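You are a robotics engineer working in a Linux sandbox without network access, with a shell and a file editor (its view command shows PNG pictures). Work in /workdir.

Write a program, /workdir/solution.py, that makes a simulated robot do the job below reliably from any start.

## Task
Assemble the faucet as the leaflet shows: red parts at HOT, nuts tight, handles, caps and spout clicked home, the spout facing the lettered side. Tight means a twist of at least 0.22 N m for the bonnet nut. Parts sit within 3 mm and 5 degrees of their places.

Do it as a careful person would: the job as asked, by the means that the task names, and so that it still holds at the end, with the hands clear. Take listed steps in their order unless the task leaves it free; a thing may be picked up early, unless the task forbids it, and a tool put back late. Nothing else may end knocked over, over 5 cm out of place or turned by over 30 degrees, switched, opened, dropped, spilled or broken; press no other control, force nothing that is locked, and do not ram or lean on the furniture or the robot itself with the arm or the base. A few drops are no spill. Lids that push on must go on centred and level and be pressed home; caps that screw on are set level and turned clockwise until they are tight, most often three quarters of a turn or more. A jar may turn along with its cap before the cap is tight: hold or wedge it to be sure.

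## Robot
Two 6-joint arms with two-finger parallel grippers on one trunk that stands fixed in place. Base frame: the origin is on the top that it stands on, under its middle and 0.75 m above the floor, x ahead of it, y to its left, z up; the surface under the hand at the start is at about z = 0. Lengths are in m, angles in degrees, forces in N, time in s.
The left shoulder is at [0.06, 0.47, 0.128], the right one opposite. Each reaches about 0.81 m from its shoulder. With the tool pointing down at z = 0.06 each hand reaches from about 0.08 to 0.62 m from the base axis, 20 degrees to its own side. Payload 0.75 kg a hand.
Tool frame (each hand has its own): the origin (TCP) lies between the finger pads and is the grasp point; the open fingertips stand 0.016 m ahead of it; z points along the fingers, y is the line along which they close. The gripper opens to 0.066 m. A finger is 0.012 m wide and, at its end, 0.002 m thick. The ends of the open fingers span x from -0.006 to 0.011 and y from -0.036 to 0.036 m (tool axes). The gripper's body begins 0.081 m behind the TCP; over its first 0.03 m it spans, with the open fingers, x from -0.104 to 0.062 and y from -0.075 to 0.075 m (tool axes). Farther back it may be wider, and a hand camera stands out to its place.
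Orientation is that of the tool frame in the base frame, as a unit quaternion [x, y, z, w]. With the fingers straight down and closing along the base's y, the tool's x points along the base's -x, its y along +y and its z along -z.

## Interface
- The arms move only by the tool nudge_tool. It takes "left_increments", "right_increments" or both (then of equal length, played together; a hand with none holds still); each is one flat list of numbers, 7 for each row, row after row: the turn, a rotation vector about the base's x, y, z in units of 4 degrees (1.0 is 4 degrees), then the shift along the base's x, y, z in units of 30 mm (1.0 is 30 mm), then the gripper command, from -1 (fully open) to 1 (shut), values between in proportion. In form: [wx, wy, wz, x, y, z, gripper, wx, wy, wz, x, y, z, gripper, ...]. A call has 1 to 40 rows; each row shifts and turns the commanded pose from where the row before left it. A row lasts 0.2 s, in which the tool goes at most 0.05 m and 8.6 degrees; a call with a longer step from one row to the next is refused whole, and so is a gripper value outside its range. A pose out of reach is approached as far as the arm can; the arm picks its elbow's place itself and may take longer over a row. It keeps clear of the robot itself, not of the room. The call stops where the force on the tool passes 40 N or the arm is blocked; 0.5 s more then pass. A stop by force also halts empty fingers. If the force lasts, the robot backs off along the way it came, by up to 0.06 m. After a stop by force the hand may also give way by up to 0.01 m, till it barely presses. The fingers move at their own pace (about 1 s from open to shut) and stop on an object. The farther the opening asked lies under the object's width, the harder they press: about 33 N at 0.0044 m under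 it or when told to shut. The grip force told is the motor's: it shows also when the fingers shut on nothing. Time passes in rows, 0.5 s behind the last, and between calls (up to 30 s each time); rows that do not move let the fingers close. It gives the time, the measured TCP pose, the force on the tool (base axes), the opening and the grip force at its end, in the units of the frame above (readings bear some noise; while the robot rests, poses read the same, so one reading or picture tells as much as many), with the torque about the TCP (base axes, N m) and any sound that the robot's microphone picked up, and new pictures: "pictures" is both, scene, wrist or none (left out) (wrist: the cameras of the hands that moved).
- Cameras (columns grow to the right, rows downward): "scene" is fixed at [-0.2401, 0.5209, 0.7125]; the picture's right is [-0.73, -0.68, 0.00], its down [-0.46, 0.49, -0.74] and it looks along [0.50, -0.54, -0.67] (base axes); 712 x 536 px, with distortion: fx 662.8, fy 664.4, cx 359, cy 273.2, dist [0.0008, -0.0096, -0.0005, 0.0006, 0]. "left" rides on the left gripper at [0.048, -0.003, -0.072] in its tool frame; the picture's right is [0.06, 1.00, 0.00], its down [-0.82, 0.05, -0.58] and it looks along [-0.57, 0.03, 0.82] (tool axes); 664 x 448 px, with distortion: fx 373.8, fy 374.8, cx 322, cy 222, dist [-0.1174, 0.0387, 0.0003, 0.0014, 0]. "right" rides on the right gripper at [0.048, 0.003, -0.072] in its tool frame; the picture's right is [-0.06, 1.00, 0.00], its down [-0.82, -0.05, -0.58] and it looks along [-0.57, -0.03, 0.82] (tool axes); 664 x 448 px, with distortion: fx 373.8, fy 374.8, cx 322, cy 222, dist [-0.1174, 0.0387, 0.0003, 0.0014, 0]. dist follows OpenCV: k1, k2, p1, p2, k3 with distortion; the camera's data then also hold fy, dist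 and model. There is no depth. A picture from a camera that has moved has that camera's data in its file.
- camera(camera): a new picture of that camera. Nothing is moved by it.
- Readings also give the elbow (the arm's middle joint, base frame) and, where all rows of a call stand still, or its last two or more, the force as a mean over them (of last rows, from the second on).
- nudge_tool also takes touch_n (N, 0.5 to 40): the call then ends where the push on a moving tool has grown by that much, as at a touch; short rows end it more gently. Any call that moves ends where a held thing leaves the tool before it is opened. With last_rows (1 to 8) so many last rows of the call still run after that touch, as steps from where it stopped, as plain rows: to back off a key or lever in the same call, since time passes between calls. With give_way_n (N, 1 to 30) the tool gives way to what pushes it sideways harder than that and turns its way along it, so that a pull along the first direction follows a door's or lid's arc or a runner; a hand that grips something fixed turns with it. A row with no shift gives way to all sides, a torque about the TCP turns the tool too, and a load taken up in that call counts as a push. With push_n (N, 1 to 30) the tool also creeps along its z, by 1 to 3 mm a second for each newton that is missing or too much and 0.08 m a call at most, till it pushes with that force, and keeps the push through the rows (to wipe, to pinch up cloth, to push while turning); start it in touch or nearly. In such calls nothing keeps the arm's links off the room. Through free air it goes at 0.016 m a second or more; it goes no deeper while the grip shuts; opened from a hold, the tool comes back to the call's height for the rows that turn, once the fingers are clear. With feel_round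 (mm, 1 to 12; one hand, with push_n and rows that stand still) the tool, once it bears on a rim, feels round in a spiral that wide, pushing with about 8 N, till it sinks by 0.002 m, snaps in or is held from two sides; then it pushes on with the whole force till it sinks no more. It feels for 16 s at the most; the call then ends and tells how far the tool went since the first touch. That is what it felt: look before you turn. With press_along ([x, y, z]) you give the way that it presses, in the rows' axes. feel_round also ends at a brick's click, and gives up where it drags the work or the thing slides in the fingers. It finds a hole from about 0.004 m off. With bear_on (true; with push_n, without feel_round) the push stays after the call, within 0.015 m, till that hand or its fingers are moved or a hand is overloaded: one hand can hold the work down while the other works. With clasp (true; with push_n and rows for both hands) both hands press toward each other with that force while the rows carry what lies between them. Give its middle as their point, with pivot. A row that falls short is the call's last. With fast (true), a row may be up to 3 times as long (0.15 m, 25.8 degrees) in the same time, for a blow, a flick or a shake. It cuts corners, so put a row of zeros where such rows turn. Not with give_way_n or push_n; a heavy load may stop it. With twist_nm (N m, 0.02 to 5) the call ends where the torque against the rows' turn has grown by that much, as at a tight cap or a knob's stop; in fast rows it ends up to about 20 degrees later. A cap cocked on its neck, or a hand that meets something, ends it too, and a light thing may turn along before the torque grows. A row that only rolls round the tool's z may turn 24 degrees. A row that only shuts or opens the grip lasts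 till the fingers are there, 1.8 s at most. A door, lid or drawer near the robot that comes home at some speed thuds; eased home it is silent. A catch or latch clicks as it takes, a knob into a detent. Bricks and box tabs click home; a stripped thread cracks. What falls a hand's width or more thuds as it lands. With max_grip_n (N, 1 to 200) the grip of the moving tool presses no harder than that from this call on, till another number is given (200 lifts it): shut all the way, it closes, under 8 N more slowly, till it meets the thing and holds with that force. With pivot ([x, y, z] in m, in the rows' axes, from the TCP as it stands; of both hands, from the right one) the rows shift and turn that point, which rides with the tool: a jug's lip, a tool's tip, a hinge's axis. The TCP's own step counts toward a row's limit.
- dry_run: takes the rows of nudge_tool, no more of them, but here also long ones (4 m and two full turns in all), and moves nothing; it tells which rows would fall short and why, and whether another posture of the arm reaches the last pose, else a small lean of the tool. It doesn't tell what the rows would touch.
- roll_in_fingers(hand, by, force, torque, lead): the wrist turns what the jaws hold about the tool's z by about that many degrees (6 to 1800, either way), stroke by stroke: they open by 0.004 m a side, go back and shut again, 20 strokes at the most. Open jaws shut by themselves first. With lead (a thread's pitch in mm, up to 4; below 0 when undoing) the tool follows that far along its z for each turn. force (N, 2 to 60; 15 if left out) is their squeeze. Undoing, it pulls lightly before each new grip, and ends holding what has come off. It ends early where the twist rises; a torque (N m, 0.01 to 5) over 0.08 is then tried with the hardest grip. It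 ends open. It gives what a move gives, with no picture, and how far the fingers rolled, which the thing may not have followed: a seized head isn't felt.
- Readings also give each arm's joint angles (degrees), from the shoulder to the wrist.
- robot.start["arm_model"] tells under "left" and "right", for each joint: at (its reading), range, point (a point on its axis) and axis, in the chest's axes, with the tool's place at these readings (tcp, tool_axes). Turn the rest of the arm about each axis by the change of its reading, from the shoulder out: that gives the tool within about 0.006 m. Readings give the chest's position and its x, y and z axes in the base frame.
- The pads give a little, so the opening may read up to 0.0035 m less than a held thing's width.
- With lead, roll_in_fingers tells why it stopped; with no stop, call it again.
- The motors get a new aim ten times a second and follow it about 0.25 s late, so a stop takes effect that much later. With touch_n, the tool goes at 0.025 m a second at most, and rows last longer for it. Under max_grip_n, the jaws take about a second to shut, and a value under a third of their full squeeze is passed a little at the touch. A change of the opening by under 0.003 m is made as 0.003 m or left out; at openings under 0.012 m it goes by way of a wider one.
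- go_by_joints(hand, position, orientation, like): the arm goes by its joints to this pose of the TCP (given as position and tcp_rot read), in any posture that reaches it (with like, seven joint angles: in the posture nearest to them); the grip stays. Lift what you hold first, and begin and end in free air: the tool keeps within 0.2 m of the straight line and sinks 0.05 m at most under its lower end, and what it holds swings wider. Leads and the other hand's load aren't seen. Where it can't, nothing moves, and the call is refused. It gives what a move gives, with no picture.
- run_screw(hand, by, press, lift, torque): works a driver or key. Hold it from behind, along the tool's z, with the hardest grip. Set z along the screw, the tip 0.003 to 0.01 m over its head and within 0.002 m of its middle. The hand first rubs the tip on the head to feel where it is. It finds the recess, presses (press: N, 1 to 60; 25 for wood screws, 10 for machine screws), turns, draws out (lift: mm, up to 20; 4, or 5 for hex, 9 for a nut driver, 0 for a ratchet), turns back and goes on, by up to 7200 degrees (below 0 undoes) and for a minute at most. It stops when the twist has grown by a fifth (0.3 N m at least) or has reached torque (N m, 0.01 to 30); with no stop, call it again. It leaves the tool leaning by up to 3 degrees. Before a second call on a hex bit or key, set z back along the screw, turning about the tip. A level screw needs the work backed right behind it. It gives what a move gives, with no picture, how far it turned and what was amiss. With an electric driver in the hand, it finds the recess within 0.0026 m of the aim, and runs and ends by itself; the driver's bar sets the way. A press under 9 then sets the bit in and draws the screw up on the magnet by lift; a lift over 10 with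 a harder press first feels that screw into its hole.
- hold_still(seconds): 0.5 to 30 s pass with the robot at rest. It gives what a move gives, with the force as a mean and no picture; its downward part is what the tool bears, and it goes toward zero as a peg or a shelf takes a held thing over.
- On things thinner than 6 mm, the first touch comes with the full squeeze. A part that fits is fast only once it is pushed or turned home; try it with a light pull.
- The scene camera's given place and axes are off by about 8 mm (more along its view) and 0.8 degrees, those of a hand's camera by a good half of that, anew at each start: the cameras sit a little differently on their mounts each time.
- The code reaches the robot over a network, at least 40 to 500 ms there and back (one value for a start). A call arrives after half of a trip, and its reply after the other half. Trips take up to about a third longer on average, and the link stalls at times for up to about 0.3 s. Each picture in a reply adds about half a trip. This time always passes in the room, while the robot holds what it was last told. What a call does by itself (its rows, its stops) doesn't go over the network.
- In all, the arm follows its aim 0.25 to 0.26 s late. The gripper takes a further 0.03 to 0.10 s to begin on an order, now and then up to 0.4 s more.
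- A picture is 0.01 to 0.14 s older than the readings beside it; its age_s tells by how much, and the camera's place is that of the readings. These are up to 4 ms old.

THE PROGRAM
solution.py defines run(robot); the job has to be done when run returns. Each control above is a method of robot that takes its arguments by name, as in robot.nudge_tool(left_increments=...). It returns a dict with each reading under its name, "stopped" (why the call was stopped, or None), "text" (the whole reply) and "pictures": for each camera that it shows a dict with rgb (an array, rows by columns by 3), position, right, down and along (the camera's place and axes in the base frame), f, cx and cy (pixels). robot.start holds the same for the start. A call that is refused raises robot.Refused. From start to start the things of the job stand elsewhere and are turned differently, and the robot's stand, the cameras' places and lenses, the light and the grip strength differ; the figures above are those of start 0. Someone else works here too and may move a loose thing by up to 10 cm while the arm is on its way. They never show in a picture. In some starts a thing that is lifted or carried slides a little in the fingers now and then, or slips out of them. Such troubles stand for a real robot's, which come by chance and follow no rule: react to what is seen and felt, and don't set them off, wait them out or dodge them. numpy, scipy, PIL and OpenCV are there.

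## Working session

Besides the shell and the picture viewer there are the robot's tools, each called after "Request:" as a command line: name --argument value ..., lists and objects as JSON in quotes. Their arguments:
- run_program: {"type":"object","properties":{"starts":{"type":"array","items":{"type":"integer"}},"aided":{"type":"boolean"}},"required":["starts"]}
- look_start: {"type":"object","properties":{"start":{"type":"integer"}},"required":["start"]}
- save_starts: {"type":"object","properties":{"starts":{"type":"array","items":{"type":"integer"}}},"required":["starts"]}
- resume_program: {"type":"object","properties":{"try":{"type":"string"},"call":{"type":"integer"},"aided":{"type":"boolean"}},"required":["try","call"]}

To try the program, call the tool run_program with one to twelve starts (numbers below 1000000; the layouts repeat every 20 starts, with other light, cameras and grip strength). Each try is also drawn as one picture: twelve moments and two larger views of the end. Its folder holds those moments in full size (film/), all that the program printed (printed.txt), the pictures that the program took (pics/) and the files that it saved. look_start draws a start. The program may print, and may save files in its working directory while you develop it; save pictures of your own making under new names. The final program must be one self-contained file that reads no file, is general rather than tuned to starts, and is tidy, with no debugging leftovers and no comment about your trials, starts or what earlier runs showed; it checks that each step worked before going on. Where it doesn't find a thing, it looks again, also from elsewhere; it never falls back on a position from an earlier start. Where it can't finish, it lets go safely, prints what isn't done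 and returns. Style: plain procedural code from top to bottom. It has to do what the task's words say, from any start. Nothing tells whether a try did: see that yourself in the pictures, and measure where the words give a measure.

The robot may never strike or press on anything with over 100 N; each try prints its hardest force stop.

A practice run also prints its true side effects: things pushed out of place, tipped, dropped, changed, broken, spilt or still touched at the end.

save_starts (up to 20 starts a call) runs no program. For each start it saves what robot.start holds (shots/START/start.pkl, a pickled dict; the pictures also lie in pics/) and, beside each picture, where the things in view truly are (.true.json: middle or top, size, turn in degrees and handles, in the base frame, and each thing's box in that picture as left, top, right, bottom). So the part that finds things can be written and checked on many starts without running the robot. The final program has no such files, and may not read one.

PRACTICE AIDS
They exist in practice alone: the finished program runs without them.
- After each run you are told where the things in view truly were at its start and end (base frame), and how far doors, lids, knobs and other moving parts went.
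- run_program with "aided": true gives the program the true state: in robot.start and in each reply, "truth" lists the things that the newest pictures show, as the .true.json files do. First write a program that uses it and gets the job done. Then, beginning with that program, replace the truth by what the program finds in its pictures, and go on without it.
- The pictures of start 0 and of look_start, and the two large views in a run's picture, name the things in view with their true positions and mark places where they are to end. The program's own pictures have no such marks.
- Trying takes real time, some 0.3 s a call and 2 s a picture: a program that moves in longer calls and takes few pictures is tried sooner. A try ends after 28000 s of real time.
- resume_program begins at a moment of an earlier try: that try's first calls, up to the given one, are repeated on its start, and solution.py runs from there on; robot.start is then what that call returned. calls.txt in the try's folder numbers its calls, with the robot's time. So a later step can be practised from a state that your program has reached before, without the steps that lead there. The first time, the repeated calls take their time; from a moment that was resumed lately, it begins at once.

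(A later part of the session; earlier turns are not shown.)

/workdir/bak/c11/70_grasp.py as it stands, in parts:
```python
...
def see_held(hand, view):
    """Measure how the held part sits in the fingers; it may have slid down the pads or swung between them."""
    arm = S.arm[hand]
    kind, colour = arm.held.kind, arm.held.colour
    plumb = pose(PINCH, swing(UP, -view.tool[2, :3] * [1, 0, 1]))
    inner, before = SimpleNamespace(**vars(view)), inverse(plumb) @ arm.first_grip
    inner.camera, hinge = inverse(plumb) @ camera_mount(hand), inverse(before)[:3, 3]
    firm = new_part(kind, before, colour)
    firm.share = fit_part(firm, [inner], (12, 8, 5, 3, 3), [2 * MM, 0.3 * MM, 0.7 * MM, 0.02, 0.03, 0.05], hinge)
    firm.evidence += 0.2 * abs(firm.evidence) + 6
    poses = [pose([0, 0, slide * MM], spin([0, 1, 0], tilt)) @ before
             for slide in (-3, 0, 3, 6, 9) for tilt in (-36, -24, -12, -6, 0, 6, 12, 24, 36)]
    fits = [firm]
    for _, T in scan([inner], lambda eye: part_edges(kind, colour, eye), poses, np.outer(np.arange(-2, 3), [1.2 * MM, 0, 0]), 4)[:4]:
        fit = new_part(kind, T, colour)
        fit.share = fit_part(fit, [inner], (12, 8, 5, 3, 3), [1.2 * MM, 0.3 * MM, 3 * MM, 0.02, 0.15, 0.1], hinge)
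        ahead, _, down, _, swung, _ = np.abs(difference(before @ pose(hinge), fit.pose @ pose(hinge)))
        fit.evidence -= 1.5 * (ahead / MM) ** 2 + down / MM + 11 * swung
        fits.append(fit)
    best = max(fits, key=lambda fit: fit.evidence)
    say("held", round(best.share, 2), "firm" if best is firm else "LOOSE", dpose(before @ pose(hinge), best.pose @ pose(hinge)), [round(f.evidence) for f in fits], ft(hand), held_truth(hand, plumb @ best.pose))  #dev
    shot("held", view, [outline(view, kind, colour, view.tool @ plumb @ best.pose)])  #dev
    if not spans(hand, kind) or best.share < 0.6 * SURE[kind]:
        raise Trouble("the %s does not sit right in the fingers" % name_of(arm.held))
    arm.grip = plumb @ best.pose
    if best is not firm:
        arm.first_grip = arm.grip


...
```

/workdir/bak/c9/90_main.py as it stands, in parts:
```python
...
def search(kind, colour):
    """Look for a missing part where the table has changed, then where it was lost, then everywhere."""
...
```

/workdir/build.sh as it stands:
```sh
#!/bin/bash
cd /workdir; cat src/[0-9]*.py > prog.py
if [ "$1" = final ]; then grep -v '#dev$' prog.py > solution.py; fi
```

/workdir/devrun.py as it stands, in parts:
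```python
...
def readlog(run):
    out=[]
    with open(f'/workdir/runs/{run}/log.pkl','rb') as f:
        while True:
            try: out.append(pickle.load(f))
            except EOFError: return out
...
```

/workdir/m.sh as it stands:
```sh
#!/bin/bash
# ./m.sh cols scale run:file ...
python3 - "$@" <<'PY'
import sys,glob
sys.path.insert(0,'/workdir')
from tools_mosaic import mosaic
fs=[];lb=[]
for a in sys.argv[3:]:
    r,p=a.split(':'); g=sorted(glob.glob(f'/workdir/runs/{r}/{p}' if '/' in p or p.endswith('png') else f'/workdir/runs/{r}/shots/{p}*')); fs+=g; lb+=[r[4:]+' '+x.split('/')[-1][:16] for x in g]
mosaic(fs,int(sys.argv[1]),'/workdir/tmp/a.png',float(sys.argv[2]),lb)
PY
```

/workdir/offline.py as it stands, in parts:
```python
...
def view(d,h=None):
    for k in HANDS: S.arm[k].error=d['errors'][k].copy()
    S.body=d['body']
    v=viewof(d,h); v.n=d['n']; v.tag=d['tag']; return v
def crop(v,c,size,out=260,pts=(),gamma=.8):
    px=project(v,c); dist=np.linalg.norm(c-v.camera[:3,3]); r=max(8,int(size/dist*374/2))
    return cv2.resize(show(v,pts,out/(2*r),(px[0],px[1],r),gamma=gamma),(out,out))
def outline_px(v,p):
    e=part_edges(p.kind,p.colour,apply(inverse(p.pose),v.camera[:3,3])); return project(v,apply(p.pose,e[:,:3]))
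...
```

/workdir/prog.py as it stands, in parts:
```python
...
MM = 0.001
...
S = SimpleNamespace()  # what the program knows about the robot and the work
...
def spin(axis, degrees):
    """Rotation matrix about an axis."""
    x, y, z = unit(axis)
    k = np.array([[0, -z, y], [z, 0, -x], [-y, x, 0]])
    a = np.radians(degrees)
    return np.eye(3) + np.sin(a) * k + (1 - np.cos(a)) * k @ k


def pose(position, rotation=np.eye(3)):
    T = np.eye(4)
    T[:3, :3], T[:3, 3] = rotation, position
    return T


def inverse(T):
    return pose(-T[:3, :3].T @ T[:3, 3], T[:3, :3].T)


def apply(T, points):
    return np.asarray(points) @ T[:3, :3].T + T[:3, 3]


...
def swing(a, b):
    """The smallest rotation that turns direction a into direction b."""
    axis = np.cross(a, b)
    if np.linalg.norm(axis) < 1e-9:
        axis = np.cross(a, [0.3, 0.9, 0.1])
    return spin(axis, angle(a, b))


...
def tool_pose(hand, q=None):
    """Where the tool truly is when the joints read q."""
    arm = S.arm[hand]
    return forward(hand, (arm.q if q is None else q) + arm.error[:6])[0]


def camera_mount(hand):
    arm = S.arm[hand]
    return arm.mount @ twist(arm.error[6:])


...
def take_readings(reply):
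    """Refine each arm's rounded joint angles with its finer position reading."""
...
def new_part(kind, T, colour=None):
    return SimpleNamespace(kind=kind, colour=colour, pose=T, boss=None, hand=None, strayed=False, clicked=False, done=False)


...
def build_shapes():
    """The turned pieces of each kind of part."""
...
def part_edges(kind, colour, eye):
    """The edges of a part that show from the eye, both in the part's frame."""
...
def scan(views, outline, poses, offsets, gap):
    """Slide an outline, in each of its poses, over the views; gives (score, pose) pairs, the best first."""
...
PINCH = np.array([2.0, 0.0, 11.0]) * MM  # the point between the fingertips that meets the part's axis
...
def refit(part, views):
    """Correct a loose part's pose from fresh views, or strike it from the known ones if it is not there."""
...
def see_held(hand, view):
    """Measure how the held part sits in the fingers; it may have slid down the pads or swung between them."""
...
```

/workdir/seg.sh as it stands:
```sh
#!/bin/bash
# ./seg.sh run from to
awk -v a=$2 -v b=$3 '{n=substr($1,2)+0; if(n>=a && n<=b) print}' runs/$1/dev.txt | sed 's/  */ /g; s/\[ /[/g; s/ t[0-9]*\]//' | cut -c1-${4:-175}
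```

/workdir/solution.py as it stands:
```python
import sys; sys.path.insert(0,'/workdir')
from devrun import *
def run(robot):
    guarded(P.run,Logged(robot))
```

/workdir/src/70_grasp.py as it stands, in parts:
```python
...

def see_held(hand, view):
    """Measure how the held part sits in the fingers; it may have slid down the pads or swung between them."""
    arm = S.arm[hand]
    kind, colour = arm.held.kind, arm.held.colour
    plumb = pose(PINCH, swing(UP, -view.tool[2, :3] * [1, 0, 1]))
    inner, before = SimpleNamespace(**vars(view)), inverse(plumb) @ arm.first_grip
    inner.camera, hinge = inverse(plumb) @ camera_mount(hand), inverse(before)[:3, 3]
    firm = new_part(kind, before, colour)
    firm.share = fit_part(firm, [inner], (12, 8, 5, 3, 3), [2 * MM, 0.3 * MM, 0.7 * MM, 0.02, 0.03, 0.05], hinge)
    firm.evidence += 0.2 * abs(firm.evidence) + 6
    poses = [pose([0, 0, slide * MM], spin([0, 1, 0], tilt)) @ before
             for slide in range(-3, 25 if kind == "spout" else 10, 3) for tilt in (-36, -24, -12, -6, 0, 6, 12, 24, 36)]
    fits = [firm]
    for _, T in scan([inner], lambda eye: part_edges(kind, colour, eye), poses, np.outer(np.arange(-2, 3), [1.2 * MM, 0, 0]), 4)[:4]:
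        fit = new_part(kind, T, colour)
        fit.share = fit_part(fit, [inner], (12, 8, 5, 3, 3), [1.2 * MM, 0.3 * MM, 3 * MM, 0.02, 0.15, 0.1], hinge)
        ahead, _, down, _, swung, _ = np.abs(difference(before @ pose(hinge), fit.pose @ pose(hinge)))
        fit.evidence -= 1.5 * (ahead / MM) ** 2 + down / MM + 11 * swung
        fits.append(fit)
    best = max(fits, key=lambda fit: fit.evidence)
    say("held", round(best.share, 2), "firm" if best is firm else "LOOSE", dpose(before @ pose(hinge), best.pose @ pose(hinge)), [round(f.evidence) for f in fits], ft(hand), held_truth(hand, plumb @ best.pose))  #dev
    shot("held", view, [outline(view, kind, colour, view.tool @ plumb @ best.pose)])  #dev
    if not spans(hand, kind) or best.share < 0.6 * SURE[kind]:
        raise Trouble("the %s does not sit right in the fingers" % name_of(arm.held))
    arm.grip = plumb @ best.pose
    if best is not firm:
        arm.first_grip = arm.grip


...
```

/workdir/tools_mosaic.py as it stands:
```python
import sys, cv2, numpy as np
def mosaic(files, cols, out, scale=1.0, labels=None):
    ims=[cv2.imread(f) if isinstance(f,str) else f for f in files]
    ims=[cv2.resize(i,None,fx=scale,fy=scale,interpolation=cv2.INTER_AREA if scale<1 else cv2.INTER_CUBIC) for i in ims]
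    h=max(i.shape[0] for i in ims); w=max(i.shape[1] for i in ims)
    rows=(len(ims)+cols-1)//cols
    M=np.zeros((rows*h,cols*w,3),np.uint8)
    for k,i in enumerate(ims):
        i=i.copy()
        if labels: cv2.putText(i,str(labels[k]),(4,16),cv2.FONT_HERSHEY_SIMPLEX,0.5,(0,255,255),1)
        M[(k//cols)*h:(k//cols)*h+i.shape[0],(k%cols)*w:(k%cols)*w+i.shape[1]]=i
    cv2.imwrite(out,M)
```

```bash
cd /workdir; for r in runs/038_*; do echo $r $(stat -c %y $r/solution.py | cut -c12-19) $(stat -c %y $r/rec/0000.pkl | cut -c12-19) $(stat -c %y $r/dev.txt | cut -c12-19); done; grep -n "CHECKPOINT step11" runs/038_start129/dev.txt; sed 's/np.float64//g; s/  */ /g' runs/038_start129/dev.txt | awk '/CHECKPOINT step11/{f=1} f' | grep -v " sink " | head -64 | cut -c1-190
```

```text
runs/038_start120 16:41:09 16:41:10 17:23:19
runs/038_start121 16:40:26 16:40:26 17:24:44
runs/038_start122 16:39:26 16:39:27 17:25:27
runs/038_start123 16:40:15 16:40:16 17:28:30
runs/038_start124 16:40:19 16:40:20 17:26:43
runs/038_start125 16:41:14 16:41:15 17:26:25
runs/038_start126 16:40:21 16:40:21 17:25:29
runs/038_start127 16:41:06 16:41:07 17:23:44
runs/038_start128 16:39:31 16:39:32 17:24:04
runs/038_start129 16:39:31 16:39:32 18:18:00
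runs/038_start130 16:41:02 16:41:03 17:26:06
runs/038_start131 16:39:30 16:39:31 17:25:54
358:[879 t1761] CHECKPOINT step11 879
615:[1863 t4418] CHECKPOINT step11x 1863
[879 t1761] CHECKPOINT step11 879
[881 t1767] PLAN spout middle right 14.0 tilt 8 at [ 437. -295. 8.] to None
[885 t1780] refit spout 0.62 0.57 [-0.13 -0.24 -0.47 0.3 0.05 -0.68] tilt 3 TRUTH d[-2.5 1. 3.5] tilt 3
[888 t1784] at grasp [-0.39 -0.27 -0.33 0.09 -0.33 0.2 ] F[-0.1 0.3 1.1] M[0.02 0.09 0.01] w35.8 g0.1
[889 t1786] shut [ 0.24 -0.54 -1.17 0.08 -0.45 -0.08] F[0.4 0.1 7.1] M[-0.04 0.12 0.02] w16.1 g33.3
[891 t1788] held 0.59 firm [ 2.6 0.3 -0.09 0.34 -0.51 0.81] [60, -15, 13, -3, -8] F[ 0.4 -0.2 -3.9] M[ 0.08 -0.07 -0.01] w16.1 g32.7 TRUTH d[-1.9 -0.9 2. ] tilt 3 vs 2
[894 t1802] held 0.39 firm [0.57 0.17 0.01 0.23 0.13 1.35] [14, -5, 1, 12, -17] F[ 2. 3.2 -1.6] M[ 0.04 -0.04 0.02] w16.1 g33.6 TRUTH d[ 2.3 0.8 -4.7] tilt 7 vs 1
[894 t1802] body 0.64 233 marks 119 158 [-0.73 -0.5 -0.03 0.01 0.08 0.08]
[912 t1822] STUCK (0, 0) 19.1
[929 t1839] STUCK (-1.5, 0) 19.2
[947 t1858] STUCK (1.5, 0) 18.7
[965 t1877] STUCK (0, 1.5) 19.0
[985 t1897] STUCK (0, -1.5) 18.9
[990 t1903] held 0.25 firm [-0.3 -0.05 0.29 0.46 0.59 1.38] [-8, -16, -16, -23, -17] F[-2. -3.5 -4.4] M[ 0.07 -0.1 0. ] w16.1 g32.7 TRUTH d[ 3.8 -0.4 -4.6] tilt 8 vs 0
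[990 t1903] body 0.65 234 marks 120 158 [-0.14 0.23 -0.01 0.01 0.09 0.09]
[1010 t1924] STUCK (0, 0) 18.7
[1029 t1944] STUCK (3, 0) 18.5
[1046 t1962] STUCK (-3, 0) 18.6
[1065 t1981] STUCK (0, 0) 18.3
[1083 t2000] STUCK (1.5, 1.5) 18.5
[1102 t2019] STUCK (-1.5, -1.5) 18.4
[1107 t2025] held 0.39 firm [-0.15 -0.23 0.18 0.81 0.46 1.31] [15, -19, -12, -16, 5] F[-2.5 -4. -4.8] M[-0.02 -0.17 0.01] w16.1 g32.7 TRUTH d[ 4.7 0.1 -5.9] tilt 9 vs 1
[1107 t2025] body 0.67 235 marks 120 158 [-0.1 -0.06 -0.01 0.01 0.09 -0.05]
[1126 t2046] STUCK (1.5, -1.5) 18.5
[1144 t2064] STUCK (-1.5, 1.5) 17.9
[1162 t2083] STUCK (0, 3) 17.8
[1180 t2101] STUCK (0, -3) 18.0
[1199 t2121] STUCK (0, 0) 17.7
[1202 t2124] TROUBLE the spout does not go onto its place seat < mount < attempt
[1207 t2138] held 0.29 firm [-1.33 0.2 -0.01 -0.09 0.68 1.42] [-3, -45, -26, -36, -30] F[ 4.7 1.7 -1.3] M[0. 0.05 0. ] w16.1 g33.2 TRUTH d[-10. 9. -9.9] tilt 16 vs 1
[1207 t2138] body 0.0 0 marks 0 0 [0. 0. 0. 0. 0. 0.]
[1209 t2147] body 0.83 223 marks 149 162 [ 1.43 -0.31 -0.01 0.03 0.02 -0.17]
[1233 t2178] STUCK (0, 0) 15.3
[1256 t2201] STUCK (-1.5, 0) 14.8
[1291 t2238] PLAN spout middle right 12.2 tilt 31 at [ 433. -304. 6.] to None
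[1295 t2248] refit spout 0.12 0.07 [-5.57 -0.9 0.66 -0.68 -0.14 1.71] tilt 2 TRUTH d[ 40.6 12.4 -78.1] tilt 72
[1295 t2248] TROUBLE the spout is not where it was refit < approach < fetch < mount < attempt
[1297 t2253] changes [[500.0, -244.0, 18.0], [584.0, -296.0, 18.0], [464.0, -312.0, 18.0], [540.0, -296.0, 18.0], [564.0, -180.0, 18.0], [616.0, -288.0, 18.0], [612.0, -236.0, 18.0], [588.0,
[1303 t2265] examine [ 500. -244. 18.] [('spout', (0.12), (0.15), array([ 442., -303., 32.]), 0, 'TRUTH d[ 12.3 -18. -77.2] tilt 72'), ('spout', (0.67), (0.63), array([ 484., -242., 18.]), 7
[1303 t2265] TROUBLE no hand can take the spout as it lies next_move < fetch < mount < attempt
[1305 t2299] changes [[500.0, -244.0, 18.0], [584.0, -296.0, 18.0], [464.0, -312.0, 18.0], [540.0, -296.0, 18.0], [564.0, -180.0, 18.0], [616.0, -288.0, 18.0], [612.0, -236.0, 18.0], [588.0,
[1311 t2311] examine [ 500. -244. 18.] [('spout', (0.13), (0.17), array([ 442., -303., 31.]), 1, 'TRUTH d[ 12.8 -29.8 -76.3] tilt 72'), ('spout', (0.25), (0.4), array([ 480., -242., 28.]), 9
[1317 t2332] examine [ 584. -296. 18.] [('spout', (0.13), (0.18), array([ 436., -306., 39.]), 3, 'TRUTH d[ 15.5 -25.4 -81.3] tilt 72')]
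[1323 t2346] examine [ 464. -312. 18.] [('spout', (0.12), (0.15), array([ 436., -305., 35.]), 4, 'TRUTH d[ 41. -65.2 -76.9] tilt 72'), ('spout', (0.6), (0.4), array([ 479., -235., 0.]), 119,
[1323 t2346] TROUBLE no hand can take the spout as it lies next_move < fetch < mount < attempt
[1325 t2375] changes [[500.0, -244.0, 18.0], [584.0, -296.0, 18.0], [464.0, -312.0, 18.0], [540.0, -296.0, 18.0], [564.0, -180.0, 18.0], [616.0, -288.0, 18.0], [612.0, -236.0, 18.0], [588.0,
[1331 t2388] examine [ 500. -244. 18.] [('spout', (0.11), (0.14), array([ 430., -303., 37.]), 4, 'TRUTH d[ 24.1 -43.6 -78.1] tilt 72'), ('spout', (0.5), (0.66), array([ 484., -242., 18.]), 7
[1337 t2417] examine [ 584. -296. 18.] [('spout', (0.11), (0.16), array([ 441., -298., 37.]), 3, 'TRUTH d[ 14.6 -42.2 -80.3] tilt 72')]
[1343 t2432] examine [ 464. -312. 18.] [('spout', (0.1), (0.15), array([ 429., -303., 33.]), 1, 'TRUTH d[117.3 -35.6 -77.8] tilt 72'), ('spout', (0.31), (0.42), array([ 483., -243., 19.]), 9
[1349 t2464] examine [ 564. -180. 18.] [('spout', (0.15), (0.22), array([ 442., -303., 34.]), 2, 'TRUTH d[ 52. -70.3 -77.4] tilt 72'), ('spout', (0.48), (0.6), array([ 484., -242., 17.]), 72
[1353 t2489] examine [656. -96. 18.] []
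[1359 t2502] examine [ 479. -235. 0.] [('spout', (0.12), (0.16), array([ 441., -303., 35.]), 2, 'TRUTH d[ 30. -59.2 -78.9] tilt 72'), ('spout', (0.25), (0.4), array([ 481., -241., 23.]), 95,
[1391 t2600] examine [ 470. -242. 28.] [('spout', (0.11), (0.13), array([ 441., -305., 31.]), 2, 'TRUTH d[ 49.7 27.4 -75. ] tilt 72'), ('spout', (0.5), (0.65), array([ 484., -242., 18.]), 72
[1397 t2644] examine [ 470. -242. 28.] [('spout', (0.13), (0.16), array([ 441., -305., 32.]), 1, 'TRUTH d[ 13.1 -17.1 -76.1] tilt 72'), ('spout', (0.35), (0.46), array([ 481., -243., 26.]), 
[1403 t2670] examine [ 483. -242. 18.] [('spout', (0.13), (0.17), array([ 442., -305., 32.]), 1, 'TRUTH d[ 11.9 -17.4 -76.5] tilt 72'), ('spout', (0.27), (0.44), array([ 478., -242., 29.]), 
[1410 t2691] examine [546. 426. 33.] [('spout', (0.3), (0.38), array([691., 365., 60.]), 124, 'TRUTH d[-243.4 -666.3 23.1] tilt 72'), ('spout', (0.26), (0.31), array([628., 428., 26.]), 90, 
[1445 t2826] examine [ 476. -227. 29.] [('spout', (0.14), (0.17), array([ 441., -304., 35.]), 1, 'TRUTH d[ 20. -46.9 -79.6] tilt 72'), ('spout', (0.27), (0.43), array([ 482., -242., 22.]), 9
[1451 t2845] examine [ 484. -241. 17.] [('spout', (0.14), (0.18), array([ 442., -305., 30.]), 1, 'TRUTH d[ 11.7 -17.8 -74.9] tilt 72'), ('spout', (0.28), (0.43), array([ 480., -242., 28.]), 
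[1457 t2864] examine [ 467. -220. 32.] [('spout', (0.14), (0.18), array([ 440., -304., 35.]), 2, 'TRUTH d[ 19.9 -46.6 -78.6] tilt 72'), ('spout', (0.28), (0.42), array([ 481., -242., 23.]), 
[1463 t2883] examine [ 470. -257. 163.] [('spout', (0.16), (0.19), array([ 429., -303., 31.]), 2, 'TRUTH d[118. -36.2 -74.8] tilt 72'), ('spout', (0.54), (0.63), array([ 483., -242., 18.]), 
[1463 t2883] after search missing []
[1463 t2883] TROUBLE no hand can take the spout as it lies next_move < fetch < mount < attempt
[1465 t2917] changes [[500.0, -244.0, 18.0], [584.0, -296.0, 18.0], [464.0, -312.0, 18.0], [540.0, -296.0, 18.0], [564.0, -180.0, 18.0], [616.0, -288.0, 18.0], [616.0, -236.0, 18.0], [588.0,
[1471 t2929] examine [ 500. -244. 18.] [('spout', (0.12), (0.15), array([ 430., -302., 36.]), 3, 'TRUTH d[ 33.5 -55.9 -78.3] tilt 72'), ('spout', (0.39), (0.44), array([ 476., -239., 19.]), 
```

```bash
cd /workdir; ./m.sh 3 0.7 038_start129:0891 038_start129:0894 038_start129:0990 038_start129:1107 038_start129:1207; ls runs/038_start129/shots | grep "^089\|^099\|^110\|^120"
```

```text
0891_106_held.jpg
0894_107_held.jpg
0894_108_hover.jpg
0990_109_held.jpg
0990_110_hover.jpg
1107_111_held.jpg
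1107_112_hover.jpg
1207_113_held.jpg
1207_114_nobody.jpg
```

View /workdir/tmp/a.png

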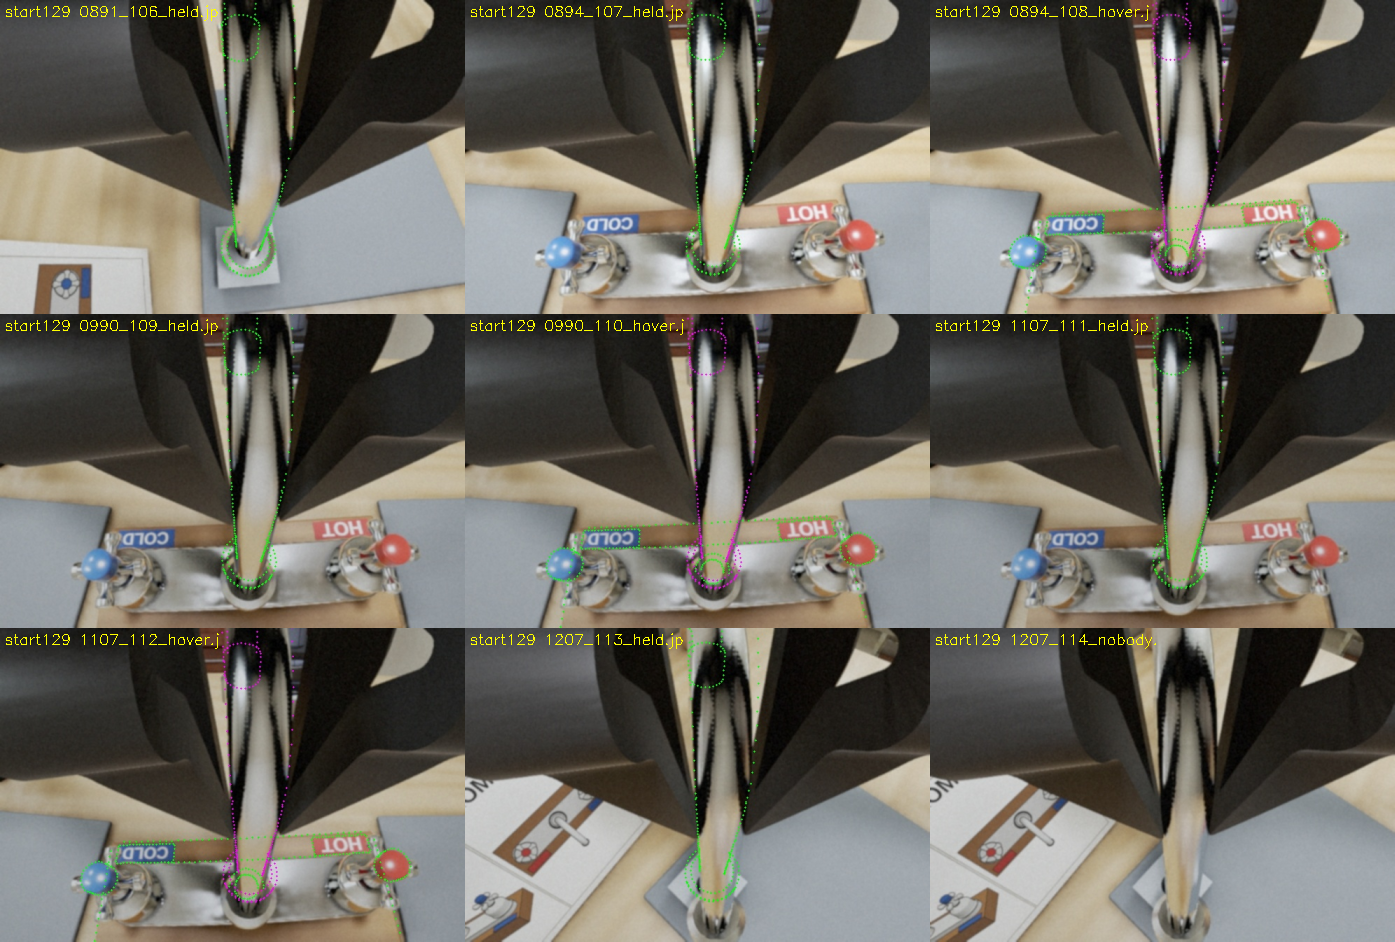

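```bash
cd /workdir; cat > tmp/hs.py <<'E'
from offline import *
import re,devrun
class R0:
    def __init__(s): s.n=0; s.truth=None; s.out=[]
    def say(s,*a): s.out.append(a)
P.shot=lambda *a:None
def cases(run):
    txt=open(f'runs/{run}/dev.txt').read().split('CHECKPOINT step11')[1]
    m=re.search(r'\[(\d+) t\d+\] PLAN spout middle (\w+)',txt); hand=m.group(2)
    shut=int(re.search(r'\[(\d+) t\d+\] shut',txt).group(1)); held=[int(x) for x in re.findall(r'\[(\d+) t\d+\] held',txt)]
    st=pickle.load(open(f'runs/{run}/ck_step11.pkl','rb'))['state']; vars(S).update(st); S.shapes=build_shapes(); S.robot=R0()
    L={d['n']:d for d in readlog(run)}
    part=[p for p in S.parts if p.kind=='spout'][0]
    ns=[int(f[-8:-4]) for f in sorted(glob.glob(f'runs/{run}/rec/*.pkl'))]
    load=lambda n: pickle.load(open(f'runs/{run}/rec/{n:04d}.pkl','rb'))
    V=[view(load(n),hand) for n in ns if n<shut][-2:] if False else [view(load(n),hand) for n in [n for n in ns if n<shut][-2:]]
    take_readings(L[shut]); refit(part,V)
    grip=inverse(tool_pose(hand))@part.pose
    Rr=swing(grip[:3,2],grip[:3,2]*[1,0,1])@grip[:3,:3]; centre=np.array([0,0,apply(inverse(grip),PINCH)[2]])
    arm=S.arm[hand]; arm.grip=arm.first_grip=pose(apply(grip,centre)*[1,0,1]-Rr@centre,Rr); arm.held=part
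    for n in held[:5]:
        d=load(n); v=view(d,hand); S.robot.truth=d['truth']; t0=time.time()
        try: see_held(hand,v)
        except Trouble as e: print(e)
        print(run[4:],n,round(time.time()-t0,1),*[str(x) for k,x in enumerate(S.robot.out[-1]) if k not in(0,5)])
        yield v,hand
E
cat > tmp/t.py <<'E'
import sys; sys.path.insert(0,'tmp')
from hs import *
for run in ['038_start129']+[r[5:] for r in sorted(glob.glob('runs/038_*')) if '129' not in r][:int(sys.argv[1]) if len(sys.argv)>1 else 3]:
    list(cases(run))
E
python3 - < tmp/t.py | sed 's/  */ /g'
```

```text
start129 891 0.6 0.58 firm [ 2.61 0.29 -0.12 0.34 -0.51 0.79] [57, -10, 15, -1, -8] TRUTH d[-1.9 -0.9 1.9] tilt 3 vs 2
start129 894 0.5 0.48 LOOSE [ 0.03 0.1 13.26 0.13 6.61 0.11] [12, -5, 1, 13, -19] TRUTH d[-0.8 1.9 13.5] tilt 7 vs 7
start129 990 0.6 0.39 firm [ 0.37 0.04 -0.41 -0.03 0.87 0.45] [17, -9, 3, -28, -25] TRUTH d[-0.8 0.5 13.2] tilt 8 vs 7
start129 1107 0.5 0.42 firm [ 1.1 -0.05 0.4 -0.42 -1.17 0.19] [24, -25, -23, -22, -9] TRUTH d[ 1.2 1.8 11.4] tilt 9 vs 4
start129 1207 0.5 0.27 firm [ 0.53 0.1 0.06 -0.01 -0.06 0.71] [-8, -21, -24, -20, -26] TRUTH d[-7. 4.9 8. ] tilt 16 vs 7
start120 809 0.5 0.6 firm [ 1.25 -0.41 -0.03 -0.36 -0.49 -0.04] [36, 2, -22, 1, 8] TRUTH d[ 1. -1.7 -0.8] tilt 3 vs 2
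start120 812 0.6 0.56 firm [-0.15 -0.04 0.24 0.07 0.95 -0.01] [31, -2, -3, 7, -13] TRUTH d[ 1.5 -0.7 1.6] tilt 2 vs 2
start121 898 0.5 0.64 firm [ 0.57 -0.05 0.29 -0.83 -0.11 -0.31] [72, 24, 3, -1, 2] TRUTH d[ 2. 1.4 -0.1] tilt 3 vs 3
start121 901 0.5 0.63 firm [-1.09 0.12 0.02 -0.62 1.09 -0.52] [69, -4, 3, 0, 15] TRUTH d[ 0.5 0.5 -0.6] tilt 1 vs 1
start122 939 0.6 0.6 firm [ 1.11 0.19 0. -0.6 -0.04 1.38] [64, 1, 43, 10, 48] TRUTH d[ 1.8 -1.3 -0.1] tilt 3 vs 3
start122 942 0.5 0.57 firm [ 0.41 0.25 -0.02 -0.43 0.77 1.56] [57, 2, 19, 0, 43] TRUTH d[-0.5 -1. 0.5] tilt 1 vs 1
```

```bash
cd /workdir; cat > tmp/t2.py <<'E'
import sys; sys.path.insert(0,'tmp')
from hs import *
import hs
ims=[]
def land(v,hand,g0):
    plumb = pose(PINCH, swing(UP, -v.tool[2, :3] * [1, 0, 1]))
    inner, before = SimpleNamespace(**vars(v)), inverse(plumb) @ g0
    inner.camera = inverse(plumb) @ camera_mount(hand)
    out=[]
    for sel in (lambda e:e[e[:,2]<0.0312], lambda e:e):
        G=np.array([[scan([inner],lambda eye: sel(part_edges('spout',None,eye)),[pose([0,0,s*MM],spin([0,1,0],t))@before],np.outer([-1,0,1],[0,1*MM,0]),2)[0][0] for t in np.arange(-10,20.1,1)] for s in range(-6,22,3)])
        i,j=np.unravel_index(G.argmax(),G.shape); print('   best slide',-6+3*i,'tilt',j-10,G.max().round(2),'at0',G[2].max().round(2),G[2].argmax()-10)
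        out.append(cv2.resize(((G-G.min())/np.ptp(G)*255).astype(np.uint8),None,fx=10,fy=10,interpolation=0))
    T=v.tool@g0; c=crop(v,apply(T,[0,0,.027]),0.1,200,[outline_px(v,new_part('spout',T))])
    return np.hstack([c,cv2.cvtColor(np.vstack(out),cv2.COLOR_GRAY2BGR)])
for run in ['038_start129','038_start120','038_start121']:
    g0=None
    for v,hand in cases(run):
        if g0 is None: g0=S.arm[hand].first_grip.copy()
        ims.append(land(v,hand,g0))
cv2.imwrite('tmp/a.png',np.vstack([np.hstack(ims[i:i+3]) for i in range(0,9,3)]))
E
python3 - < tmp/t2.py | sed 's/  */ /g' | cut -c1-50
```

```text
start129 891 0.7 0.58 firm [ 2.61 0.29 -0.12 0.34 
 best slide 3 tilt 1 0.7 at0 0.69 1
 best slide 21 tilt 1 0.47 at0 0.44 1
start129 894 0.7 0.48 LOOSE [ 0.03 0.1 13.26 0.13 
 best slide 3 tilt 7 0.61 at0 0.59 7
 best slide 3 tilt 6 0.47 at0 0.46 7
start129 990 0.6 0.39 firm [ 0.37 0.04 -0.41 -0.03
 best slide 3 tilt 8 0.61 at0 0.59 8
 best slide 21 tilt 8 0.48 at0 0.44 8
start129 1107 0.7 0.42 firm [ 1.1 -0.05 0.4 -0.42 
 best slide 3 tilt 9 0.67 at0 0.65 9
 best slide 21 tilt 5 0.48 at0 0.45 9
start129 1207 0.7 0.27 firm [ 0.53 0.1 0.06 -0.01 
 best slide 3 tilt 17 0.59 at0 0.57 17
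 best slide 3 tilt 17 0.47 at0 0.46 17
start120 809 0.5 0.6 firm [ 1.25 -0.41 -0.03 -0.36
 best slide 0 tilt 1 0.56 at0 0.56 1
 best slide 3 tilt -1 0.45 at0 0.43 1
start120 812 0.5 0.56 firm [-0.15 -0.04 0.24 0.07 
 best slide 0 tilt 1 0.38 at0 0.38 1
 best slide 3 tilt -1 0.39 at0 0.37 0
start121 898 0.4 0.64 firm [ 0.57 -0.05 0.29 -0.83
 best slide 6 tilt 0 0.71 at0 0.69 0
 best slide 15 tilt 0 0.47 at0 0.44 0
start121 901 0.6 0.63 firm [-1.09 0.12 0.02 -0.62 
 best slide 3 tilt 0 0.68 at0 0.67 0
 best slide 18 tilt -1 0.48 at0 0.43 0
```

View /workdir/tmp/a.png

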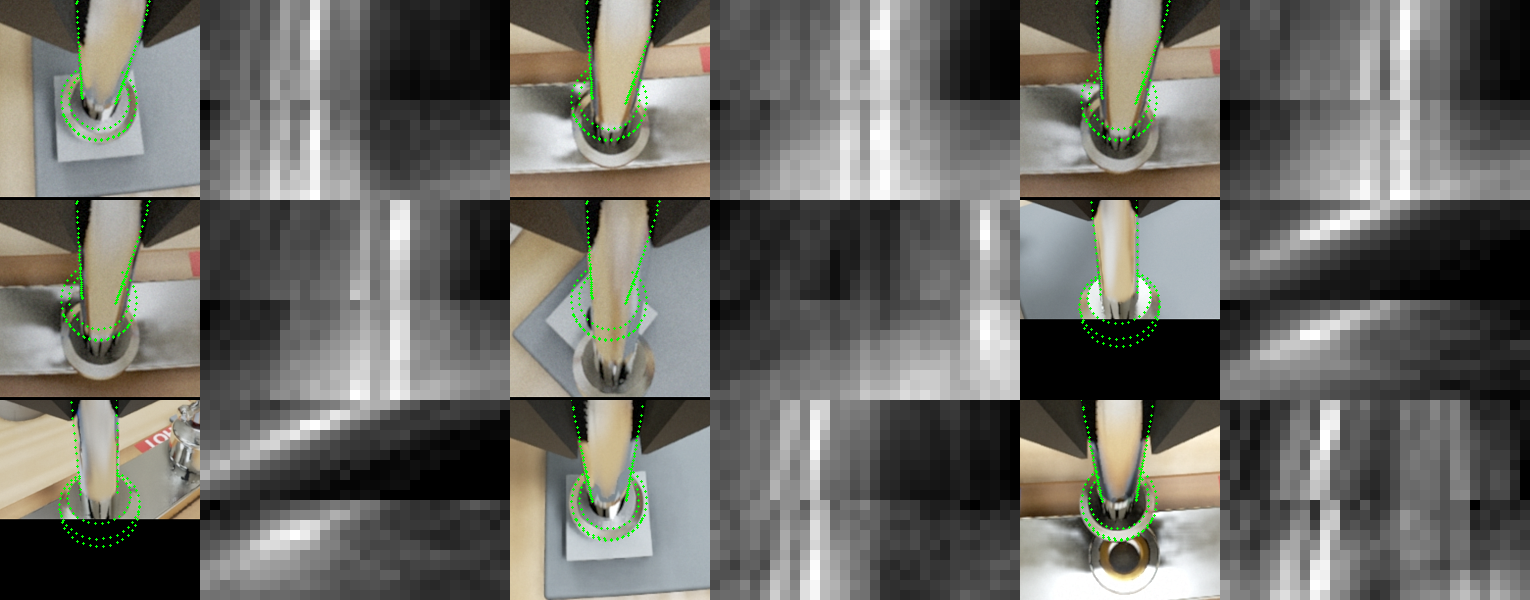

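```bash
cd /workdir; python3 - <<'E'
p='src/70_grasp.py'; s=open(p).read()
s=s.replace('''for slide in range(-3, 25 if kind == "spout" else 10, 3) for tilt''','''for slide in (-3, 0, 3, 6, 9) for tilt''')
s=s.replace('''def see_held(hand, view):''','''def collar_swing(view, T):
    """How the held spout has swung from T about the y axis; its collar alone shows that."""
    def collar(eye):
        edges = part_edges("spout", None, eye)
        return edges[edges[:, 2] < 0.0315]

    swings = [pose([0, 0, 0], spin([0, 1, 0], tilt)) for tilt in sorted(range(-30, 31), key=abs)]
    scores = [scan([view], collar, [one @ T], np.outer([-1.5, 0, 1.5], [0, MM, 0]), 2)[0][0] for one in swings]
    return swings[np.argmax(scores) if max(scores) > max(scores[:5]) + 0.08 else 0]


def see_held(hand, view):''')
s=s.replace('''    inner, before = SimpleNamespace(**vars(view)), inverse(plumb) @ arm.first_grip
    inner.camera, hinge = inverse(plumb) @ camera_mount(hand), inverse(before)[:3, 3]
    firm = new_part(kind, before, colour)
''','''    inner, before = SimpleNamespace(**vars(view)), inverse(plumb) @ arm.first_grip
    inner.camera, hinge = inverse(plumb) @ camera_mount(hand), inverse(before)[:3, 3]
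    if kind == "spout":
        before = collar_swing(inner, before) @ before
    firm = new_part(kind, before, colour)
''')
s=s.replace('''    arm.grip = plumb @ best.pose
    if best is not firm:
        arm.first_grip = arm.grip
''','''    arm.grip, arm.first_grip = plumb @ best.pose, plumb @ (before if best is firm else best.pose)
''')
open(p,'w').write(s)
E
./build.sh; python3 - 11 < tmp/t.py | sed 's/  */ /g'
```

```text
start129 891 0.7 0.58 firm [ 2.61 0.29 -0.12 0.34 -0.51 0.79] [57, 27, 16, 39, 31] TRUTH d[-1.9 -0.9 1.9] tilt 3 vs 2
start129 894 0.7 0.62 firm [ 1.65 0.09 0.23 0.13 -1.16 0.6 ] [69, 32, 45, 40, -1] TRUTH d[-1.9 1.2 -0.1] tilt 7 vs 6
start129 990 0.6 0.6 firm [ 1.72 0.07 -0.05 -0.41 0. 0.13] [66, 43, 24, 47, 27] TRUTH d[-1.8 0.8 0. ] tilt 8 vs 6
start129 1107 0.6 0.63 LOOSE [ 2.16 0.11 0.35 -0.33 1.25 0.27] [30, 50, 22, 44, 48] TRUTH d[-2. 1.5 0.2] tilt 9 vs 7
start129 1207 0.6 0.44 firm [0.03 0.13 0.27 0.74 0.4 0.94] [28, 24, 11, 19, 3] TRUTH d[-1.7 -0.6 1.2] tilt 16 vs 16
start120 809 0.6 0.6 firm [ 1.25 -0.41 -0.03 -0.36 -0.49 -0.04] [36, 2, -22, 1, 8] TRUTH d[ 1. -1.7 -0.8] tilt 3 vs 2
start120 812 0.7 0.56 firm [-0.15 -0.04 0.24 0.07 0.95 -0.01] [31, -2, -3, 7, -13] TRUTH d[ 1.5 -0.7 1.6] tilt 2 vs 2
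start121 898 0.6 0.64 firm [ 0.57 -0.05 0.29 -0.83 -0.11 -0.31] [72, 46, 34, 48, 51] TRUTH d[ 2. 1.4 -0.1] tilt 3 vs 3
start121 901 0.7 0.63 firm [-1.09 0.12 0.02 -0.62 1.09 -0.52] [69, 48, 50, 39, 7] TRUTH d[ 0.5 0.5 -0.6] tilt 1 vs 1
start122 939 0.7 0.6 firm [ 1.11 0.19 0. -0.6 -0.04 1.38] [64, 43, 48, 35, 51] TRUTH d[ 1.8 -1.3 -0.1] tilt 3 vs 3
start122 942 0.6 0.57 firm [ 0.41 0.25 -0.02 -0.43 0.77 1.56] [57, 43, 36, 40, 44] TRUTH d[-0.5 -1. 0.5] tilt 1 vs 1
start123 1008 0.6 0.64 firm [ 0.86 0.16 0.4 -0.74 -0.21 0.06] [73, 31, 50, 54, 52] TRUTH d[ 0.2 -1.2 -1.4] tilt 3 vs 2
start123 1011 0.6 0.7 firm [-0.91 0.34 0.12 -0.5 1.01 1.18] [86, 64, 60, 55, 63] TRUTH d[ 1.1 -0.8 -0.1] tilt 1 vs 1
start124 1025 0.6 0.55 firm [ 1.68 0.18 -0. -0.36 -0.37 0.49] [53, 19, 21, 25, 27] TRUTH d[ 1. -0.4 0.2] tilt 3 vs 2
start124 1028 0.5 0.5 firm [ 0.96 -0.04 0.01 -0.48 0.29 -0. ] [41, 12, 27, 29, 26] TRUTH d[-0.2 0.1 1.3] tilt 1 vs 1
start125 861 0.5 0.57 firm [ 1.09 -0.21 0.17 -0.24 -0.44 -0.83] [57, 25, 36, 36, 39] TRUTH d[ 0.7 0.4 -0.6] tilt 3 vs 3
start125 864 0.5 0.65 firm [-0.78 0.12 0.29 0. 0.05 -0.28] [80, 33, 56, 61, 59] TRUTH d[0.3 0.7 0.1] tilt 6 vs 7
start125 866 0.4 0.56 firm [-0.76 0.03 0.3 0.09 0.03 -0.42] [57, 4, 8, 21, 34] TRUTH d[ 0.6 1.1 -0.4] tilt 1 vs 0
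start126 797 0.4 0.66 firm [-0.02 0.2 -0.44 0.02 -0.32 0.66] [45, 32, 33, 34, 24] TRUTH d[0.8 1.5 5.1] tilt 2 vs 3
start126 799 0.5 0.56 firm [-0.23 0.35 -0.53 0.34 0.13 1.14] [32, 18, 22, 7, 20] TRUTH d[0.3 1.2 0.7] tilt 1 vs 1
start127 900 0.6 0.76 firm [-1.13 -0.3 -0.02 -0.11 0.27 0.14] [57, 41, 41, 15, 38] TRUTH d[ 4.9 -0.3 0.2] tilt 3 vs 3
start127 902 0.6 0.78 firm [-0.96 -0.24 -0.16 -0. 0.11 0.1 ] [58, 41, 42, 29, 37] TRUTH d[ 1.6 -2.3 1.3] tilt 1 vs 1
start128 815 0.6 0.64 firm [ 1.07 -0.16 -0.36 -0.84 -0.34 -0.86] [70, -1, 46, 56, 53] TRUTH d[ 3.6 -0.8 -1.3] tilt 3 vs 2
start128 818 0.6 0.64 firm [-0.73 0.14 -0.16 -0.45 1.13 -0.55] [71, 25, 23, 45, 47] TRUTH d[ 0.4 -1. 2.1] tilt 1 vs 1
start130 926 0.7 0.53 firm [ 0.14 -0.09 0.18 -0.25 0. -0.16] [46, 20, 35, 8, 36] TRUTH d[0.3 1. 1.1] tilt 3 vs 2
start130 929 0.6 0.66 firm [ 0.3 0.18 -0.04 -0.12 0.05 -0.49] [75, 48, 16, 58, 49] TRUTH d[-0.6 1.8 0.9] tilt 1 vs 1
start131 910 0.6 0.57 firm [ 1.84 0.09 -0.34 -0.4 -0.65 0.41] [55, 35, 47, 41, 36] TRUTH d[ 0.5 -0.9 -0.8] tilt 3 vs 2
start131 913 0.6 0.62 firm [ 1.38 0.21 -0.15 -0.29 -0.23 1. ] [67, 46, 31, 49, 48] TRUTH d[-0.6 -1. 0.3] tilt 1 vs 1
```

```bash
cd /workdir; cl(){ sed 's/np.float64//g; s/  */ /g; s/\[ /[/g' | cut -c1-${1:-180}; }; ./seg.sh 038_start124 505 560 | grep -v " sink " | cl; echo; ./seg.sh 038_start127 445 490 | grep -v " sink " | cl; echo; grep " body " runs/038_start122/dev.txt | cl | awk -F'[][]' '{split($4,a," "); if (a[1]^2+a[2]^2>6) print}'
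```

```text
[517 STUCK (0, 1.5) 21.7
[535 STUCK (0, -1.5) 20.2
[540 held 0.57 LOOSE [-0.22 -0.24 -2.38 -0.28 -9.22 2.6 ] [5, 6, 6, 11, 3] F[-0.4 -0.1 0.8] M[-0.02 0.02 0.04] w40.6 g27.8 TRUTH d[-0.8 1.3 -0.1] tilt 2 vs 9
[540 body 0.78 134 marks 61 70 [-0.01 -0.32 0. -0.01 -0.01 -0.02]
[540 TROUBLE the right arm cannot place the sleeve as it holds it best_turn < hover < seat < mount < attempt
[543 >> nudge_tool stopped in row 12 (right hand): the force on the tool changed by as much as was asked; the None
[543 down [-0.14 -1.58 0.28 -0.2 0.35 -0.05] F[-0.3 1.9 3.8] M[-0.04 -0.08 -0.04] w40.6 g28.2
[548 changes [[176.0, -160.0, 18.0], [212.0, -380.0, 18.0]]
[554 examine [176. -160. 18.] [('sleeve', (1.01), (0.66), array([169., -162., 11.]), 0, 'TRUTH d[-0.5 1.3 0.7] tilt 0')]
[554 PLAN sleeve middle right 2.0 tilt 5 at [169. -162. -1.] to None
[558 refit sleeve 0.35 0.0 [0.09 0.63 0.03 1.05 -0.34 0.14] tilt 1 TRUTH d[0.7 90.9 0.9] tilt 0
[558 TROUBLE the sleeve is not where it was refit < approach < fetch < mount < attempt
[560 changes [[212.0, -384.0, 18.0], [184.0, -72.0, 18.0]]

[446 body 0.85 205 marks 101 117 [0.03 -0.25 -0.04 0. -0.04 -0. ]
[450 >> roll_in_fingers the twist at the wrist rose to the torque asked for None
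[450 rolled 49.0 2 [-1.7 -0.88 1.92 -1.19 -0.26 -42.26] F[-0.1 -0.3 0.6] M[-0.1 0.05 0. ] w56.3 g0.0
[454 body 0.86 206 marks 100 118 [-0.04 -0.07 -0.07 -0.01 -0.03 0.03]
[457 >> roll_in_fingers the twist at the wrist rose to the torque asked for None
[457 rolled 7.0 2 [-2.14 -1.15 -1.4 -0.61 0.14 -24.01] F[1.3 1.4 0.5] M[-0.05 0.08 -0.02] w56.9 g0.1
[463 body 0.88 369 marks 196 213 [0.4 -0.06 0.05 -0.04 -0.06 -0.11]
[463 measure nut 0.73 [-0.14 -0.35 -0.13 -0.4 0.13 -0. ] [79, 78, 82, -31, -32, -36] TRUTH d[0. 0.7 -0. ] tilt 0 yaw 124.0
[463 RESULT nut cold False -0.1 0.6 -0.0
[463 CHECKPOINT step4 463
[465 PLAN sleeve middle right 7.9 tilt 15 at [200. -376. 4.] to None
[469 refit sleeve 0.62 0.57 [-1.86 0.64 -0.19 0.65 1.26 0.87] tilt 10 TRUTH d[2.8 0.4 3.4] tilt 19
[472 at grasp [-0.62 0.13 -0.02 0.13 0.32 0.23] F[0.5 0.8 1.7] M[-0.11 0.04 0.01] w59.8 g0.1
[473 shut [-0.88 -0.55 -0.88 -0.02 0.25 -0.01] F[0.1 -1.4 0.9] M[-0.04 0.02 -0.04] w40.3 g32.3
[475 held 0.59 LOOSE [0.53 -0.03 -4.87 0.41 -12.21 2.01] [-2, 7, 5, 1, 4] F[0.4 0.5 -2.9] M[0.04 -0.1 -0.02] w40.3 g31.6 TRUTH d[0.8 0.4 1.2] tilt 14 vs 22
[475 TROUBLE the right arm cannot place the sleeve as it holds it best_turn < hover < seat < mount < attempt
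[478 >> nudge_tool stopped in row 12 (right hand): the force on the tool changed by as much as was asked; the None
[478 down [0.65 -0.97 3.46 -0.53 -0.13 0.27] F[0.6 -0.3 0.8] M[0.03 -0.11 0.03] w40.3 g31.9
[483 changes []
[489 examine [451. -501. 0.] [('sleeve', (0.93), (0.62), array([437., -493., 22.]), 90, 'TRUTH d[0.6 1.7 -0.2] tilt 90'), ('sleeve', (0.15), np.f
[489 PLAN sleeve middle right 19.1 tilt 43 at [436. -505. 23.] to [168. 60. 0.]

[282 t549] body 0.78 223 marks 112 135 [-2.26 -1.6 -0.07 -0.03 -0. 1.11]
[461 t958] body 0.81 290 marks 190 213 [-11.36 -0.59 0.64 0.16 -0.04 -5.67]
```

```bash
cd /workdir; cl(){ sed 's/np.float64//g; s/  */ /g; s/\[ /[/g' | cut -c1-${1:-180}; }; ./seg.sh 038_start124 405 505 | grep -v " sink " | cl | tail -12; ./seg.sh 038_start124 445 470 | grep " sink " | cl | tail -6; echo; ./seg.sh 038_start122 395 470 | grep -v " sink " | cl; ./m.sh 4 0.5 038_start124:0540 038_start127:0469 038_start127:0475 038_start122:0461
```

```text
[441 RESULT nut cold False 0.0 0.7 -0.0
[441 CHECKPOINT step4 441
[443 PLAN sleeve middle right 3.6 tilt 7 at [212. -385. 3.] to None
[447 refit sleeve 0.59 0.47 [0.61 2.17 -1.83 3.33 -2.75 0.74] tilt 11 TRUTH d[-0.8 0.2 4.4] tilt 17
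[450 at grasp [-0.12 -0.01 0.48 0.14 -0.24 -0.01] F[0.4 -0.2 1.7] M[-0.06 0.04 0.02] w60.8 g0.0
[451 shut [-0.48 -0.03 -0.08 0.15 -0.13 -0. ] F[-1.1 0.5 7.8] M[-0.08 0.13 0.02] w40.9 g28.6
[453 held 0.6 LOOSE [-2.23 0.3 -1.59 2.09 -12.82 6.53] [4, 0, -2, -1, 6] F[0.1 0.6 -3. ] M[0.06 -0.06 -0.02] w40.9 g28.8 TRUTH d[-3.1 0.7 1.7] tilt 17 vs 23
[455 held 0.48 firm [0.11 -0.08 0.34 -0.3 0.13 0.42] [18, 8, -13, -5, -9] F[1.1 -0.3 0.3] M[-0.03 0.07 0.03] w40.9 g28.6 TRUTH d[-0.6 0.7 2.5] tilt 6 vs 0
[455 body 0.78 134 marks 60 69 [-0.07 -0.26 0.02 -0.01 -0.02 -0.11]
[473 STUCK (0, 0) 22.3
[485 STUCK (-1.5, 0) 21.8
[500 STUCK (1.5, 0) 20.8
[469 sink 0 [0.6 -0.3 24.8] [1.36 -1.56 0.35] F[-1.8 -2.6 -1.3] M[0.08 -0.06 -0.06] w40.9 g28.8
[470 sink 0 [-0.3 0. 24.2] [1.31 -1.5 0.42] F[-0.6 -1.2 0.5] M[-0.03 0.04 0.02] w40.9 g29.2

[396 rolled 180.0 3 [0.72 0.88 1. -0.71 1.16 0.67] F[-0.6 -1.6 0.1] M[-0.08 0. 0.02] w57.1 g0.1
[400 rolled 180.0 3 [-3.1 0.05 -4.27 -0.07 -0.22 0.72] F[0.5 2.4 -0.6] M[0.05 0. -0.05] w56.6 g0.0
[404 body 0.78 147 marks 51 63 [-1.62 -0.71 -0.02 0.01 0.02 -0.52]
[411 rolled 180.0 3 [0.08 -0.88 -1.87 0.17 -0.03 0.32] F[1. 0.8 0.1] M[0.02 -0.02 -0.01] w57.1 g0.0
[416 rolled 180.0 3 [-0.58 -1.41 -5.28 0.27 -0.82 0.68] F[0.6 1.4 -2.1] M[0.05 -0.05 -0.01] w56.6 g0.0
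[428 rolled 180.0 3 [0.09 -1.21 -5.79 0.84 -0.67 0.71] F[0.3 1.6 -0.3] M[0.01 0.01 0.04] w56.6 g0.0
[432 body 0.81 159 marks 59 73 [0.22 0.03 0.01 0.01 -0.01 -0.16]
[444 >> roll_in_fingers the twist at the wrist rose to the torque asked for None
[444 rolled 56.0 2 [0.44 -0.69 1.17 -0.6 0.34 -1.67] F[0.6 0.6 0.4] M[-0.02 0.04 -0.03] w57.1 g0.1
[448 body 0.83 155 marks 55 69 [-0.1 0.13 -0.04 0.03 -0.01 -0.03]
[455 >> roll_in_fingers the grip shut on nothing None
[455 rolled 119.0 2 [13.79 -32.44 -4.12 1.28 -0.56 -79.35] F[0.3 0.6 1.6] M[-0.02 0.01 0.05] w0.0 g23.5
[459 body 0.08 159 marks 13 74 [0.15 -0.24 -0. 0. -0. -0.28]
[461 body 0.81 290 marks 190 213 [-11.36 -0.59 0.64 0.16 -0.04 -5.67]
[463 body 0.81 220 marks 116 134 [-0.68 0.71 0.01 0.04 0.03 -0.03]
[468 >> roll_in_fingers the twist at the wrist rose to the torque asked for None
[468 rolled 78.0 3 [1.44 -3.18 -3.52 1.84 -0.06 -89.35] F[0.5 1.7 0.9] M[-0.04 0.01 0.02] w57.1 g0.1
```

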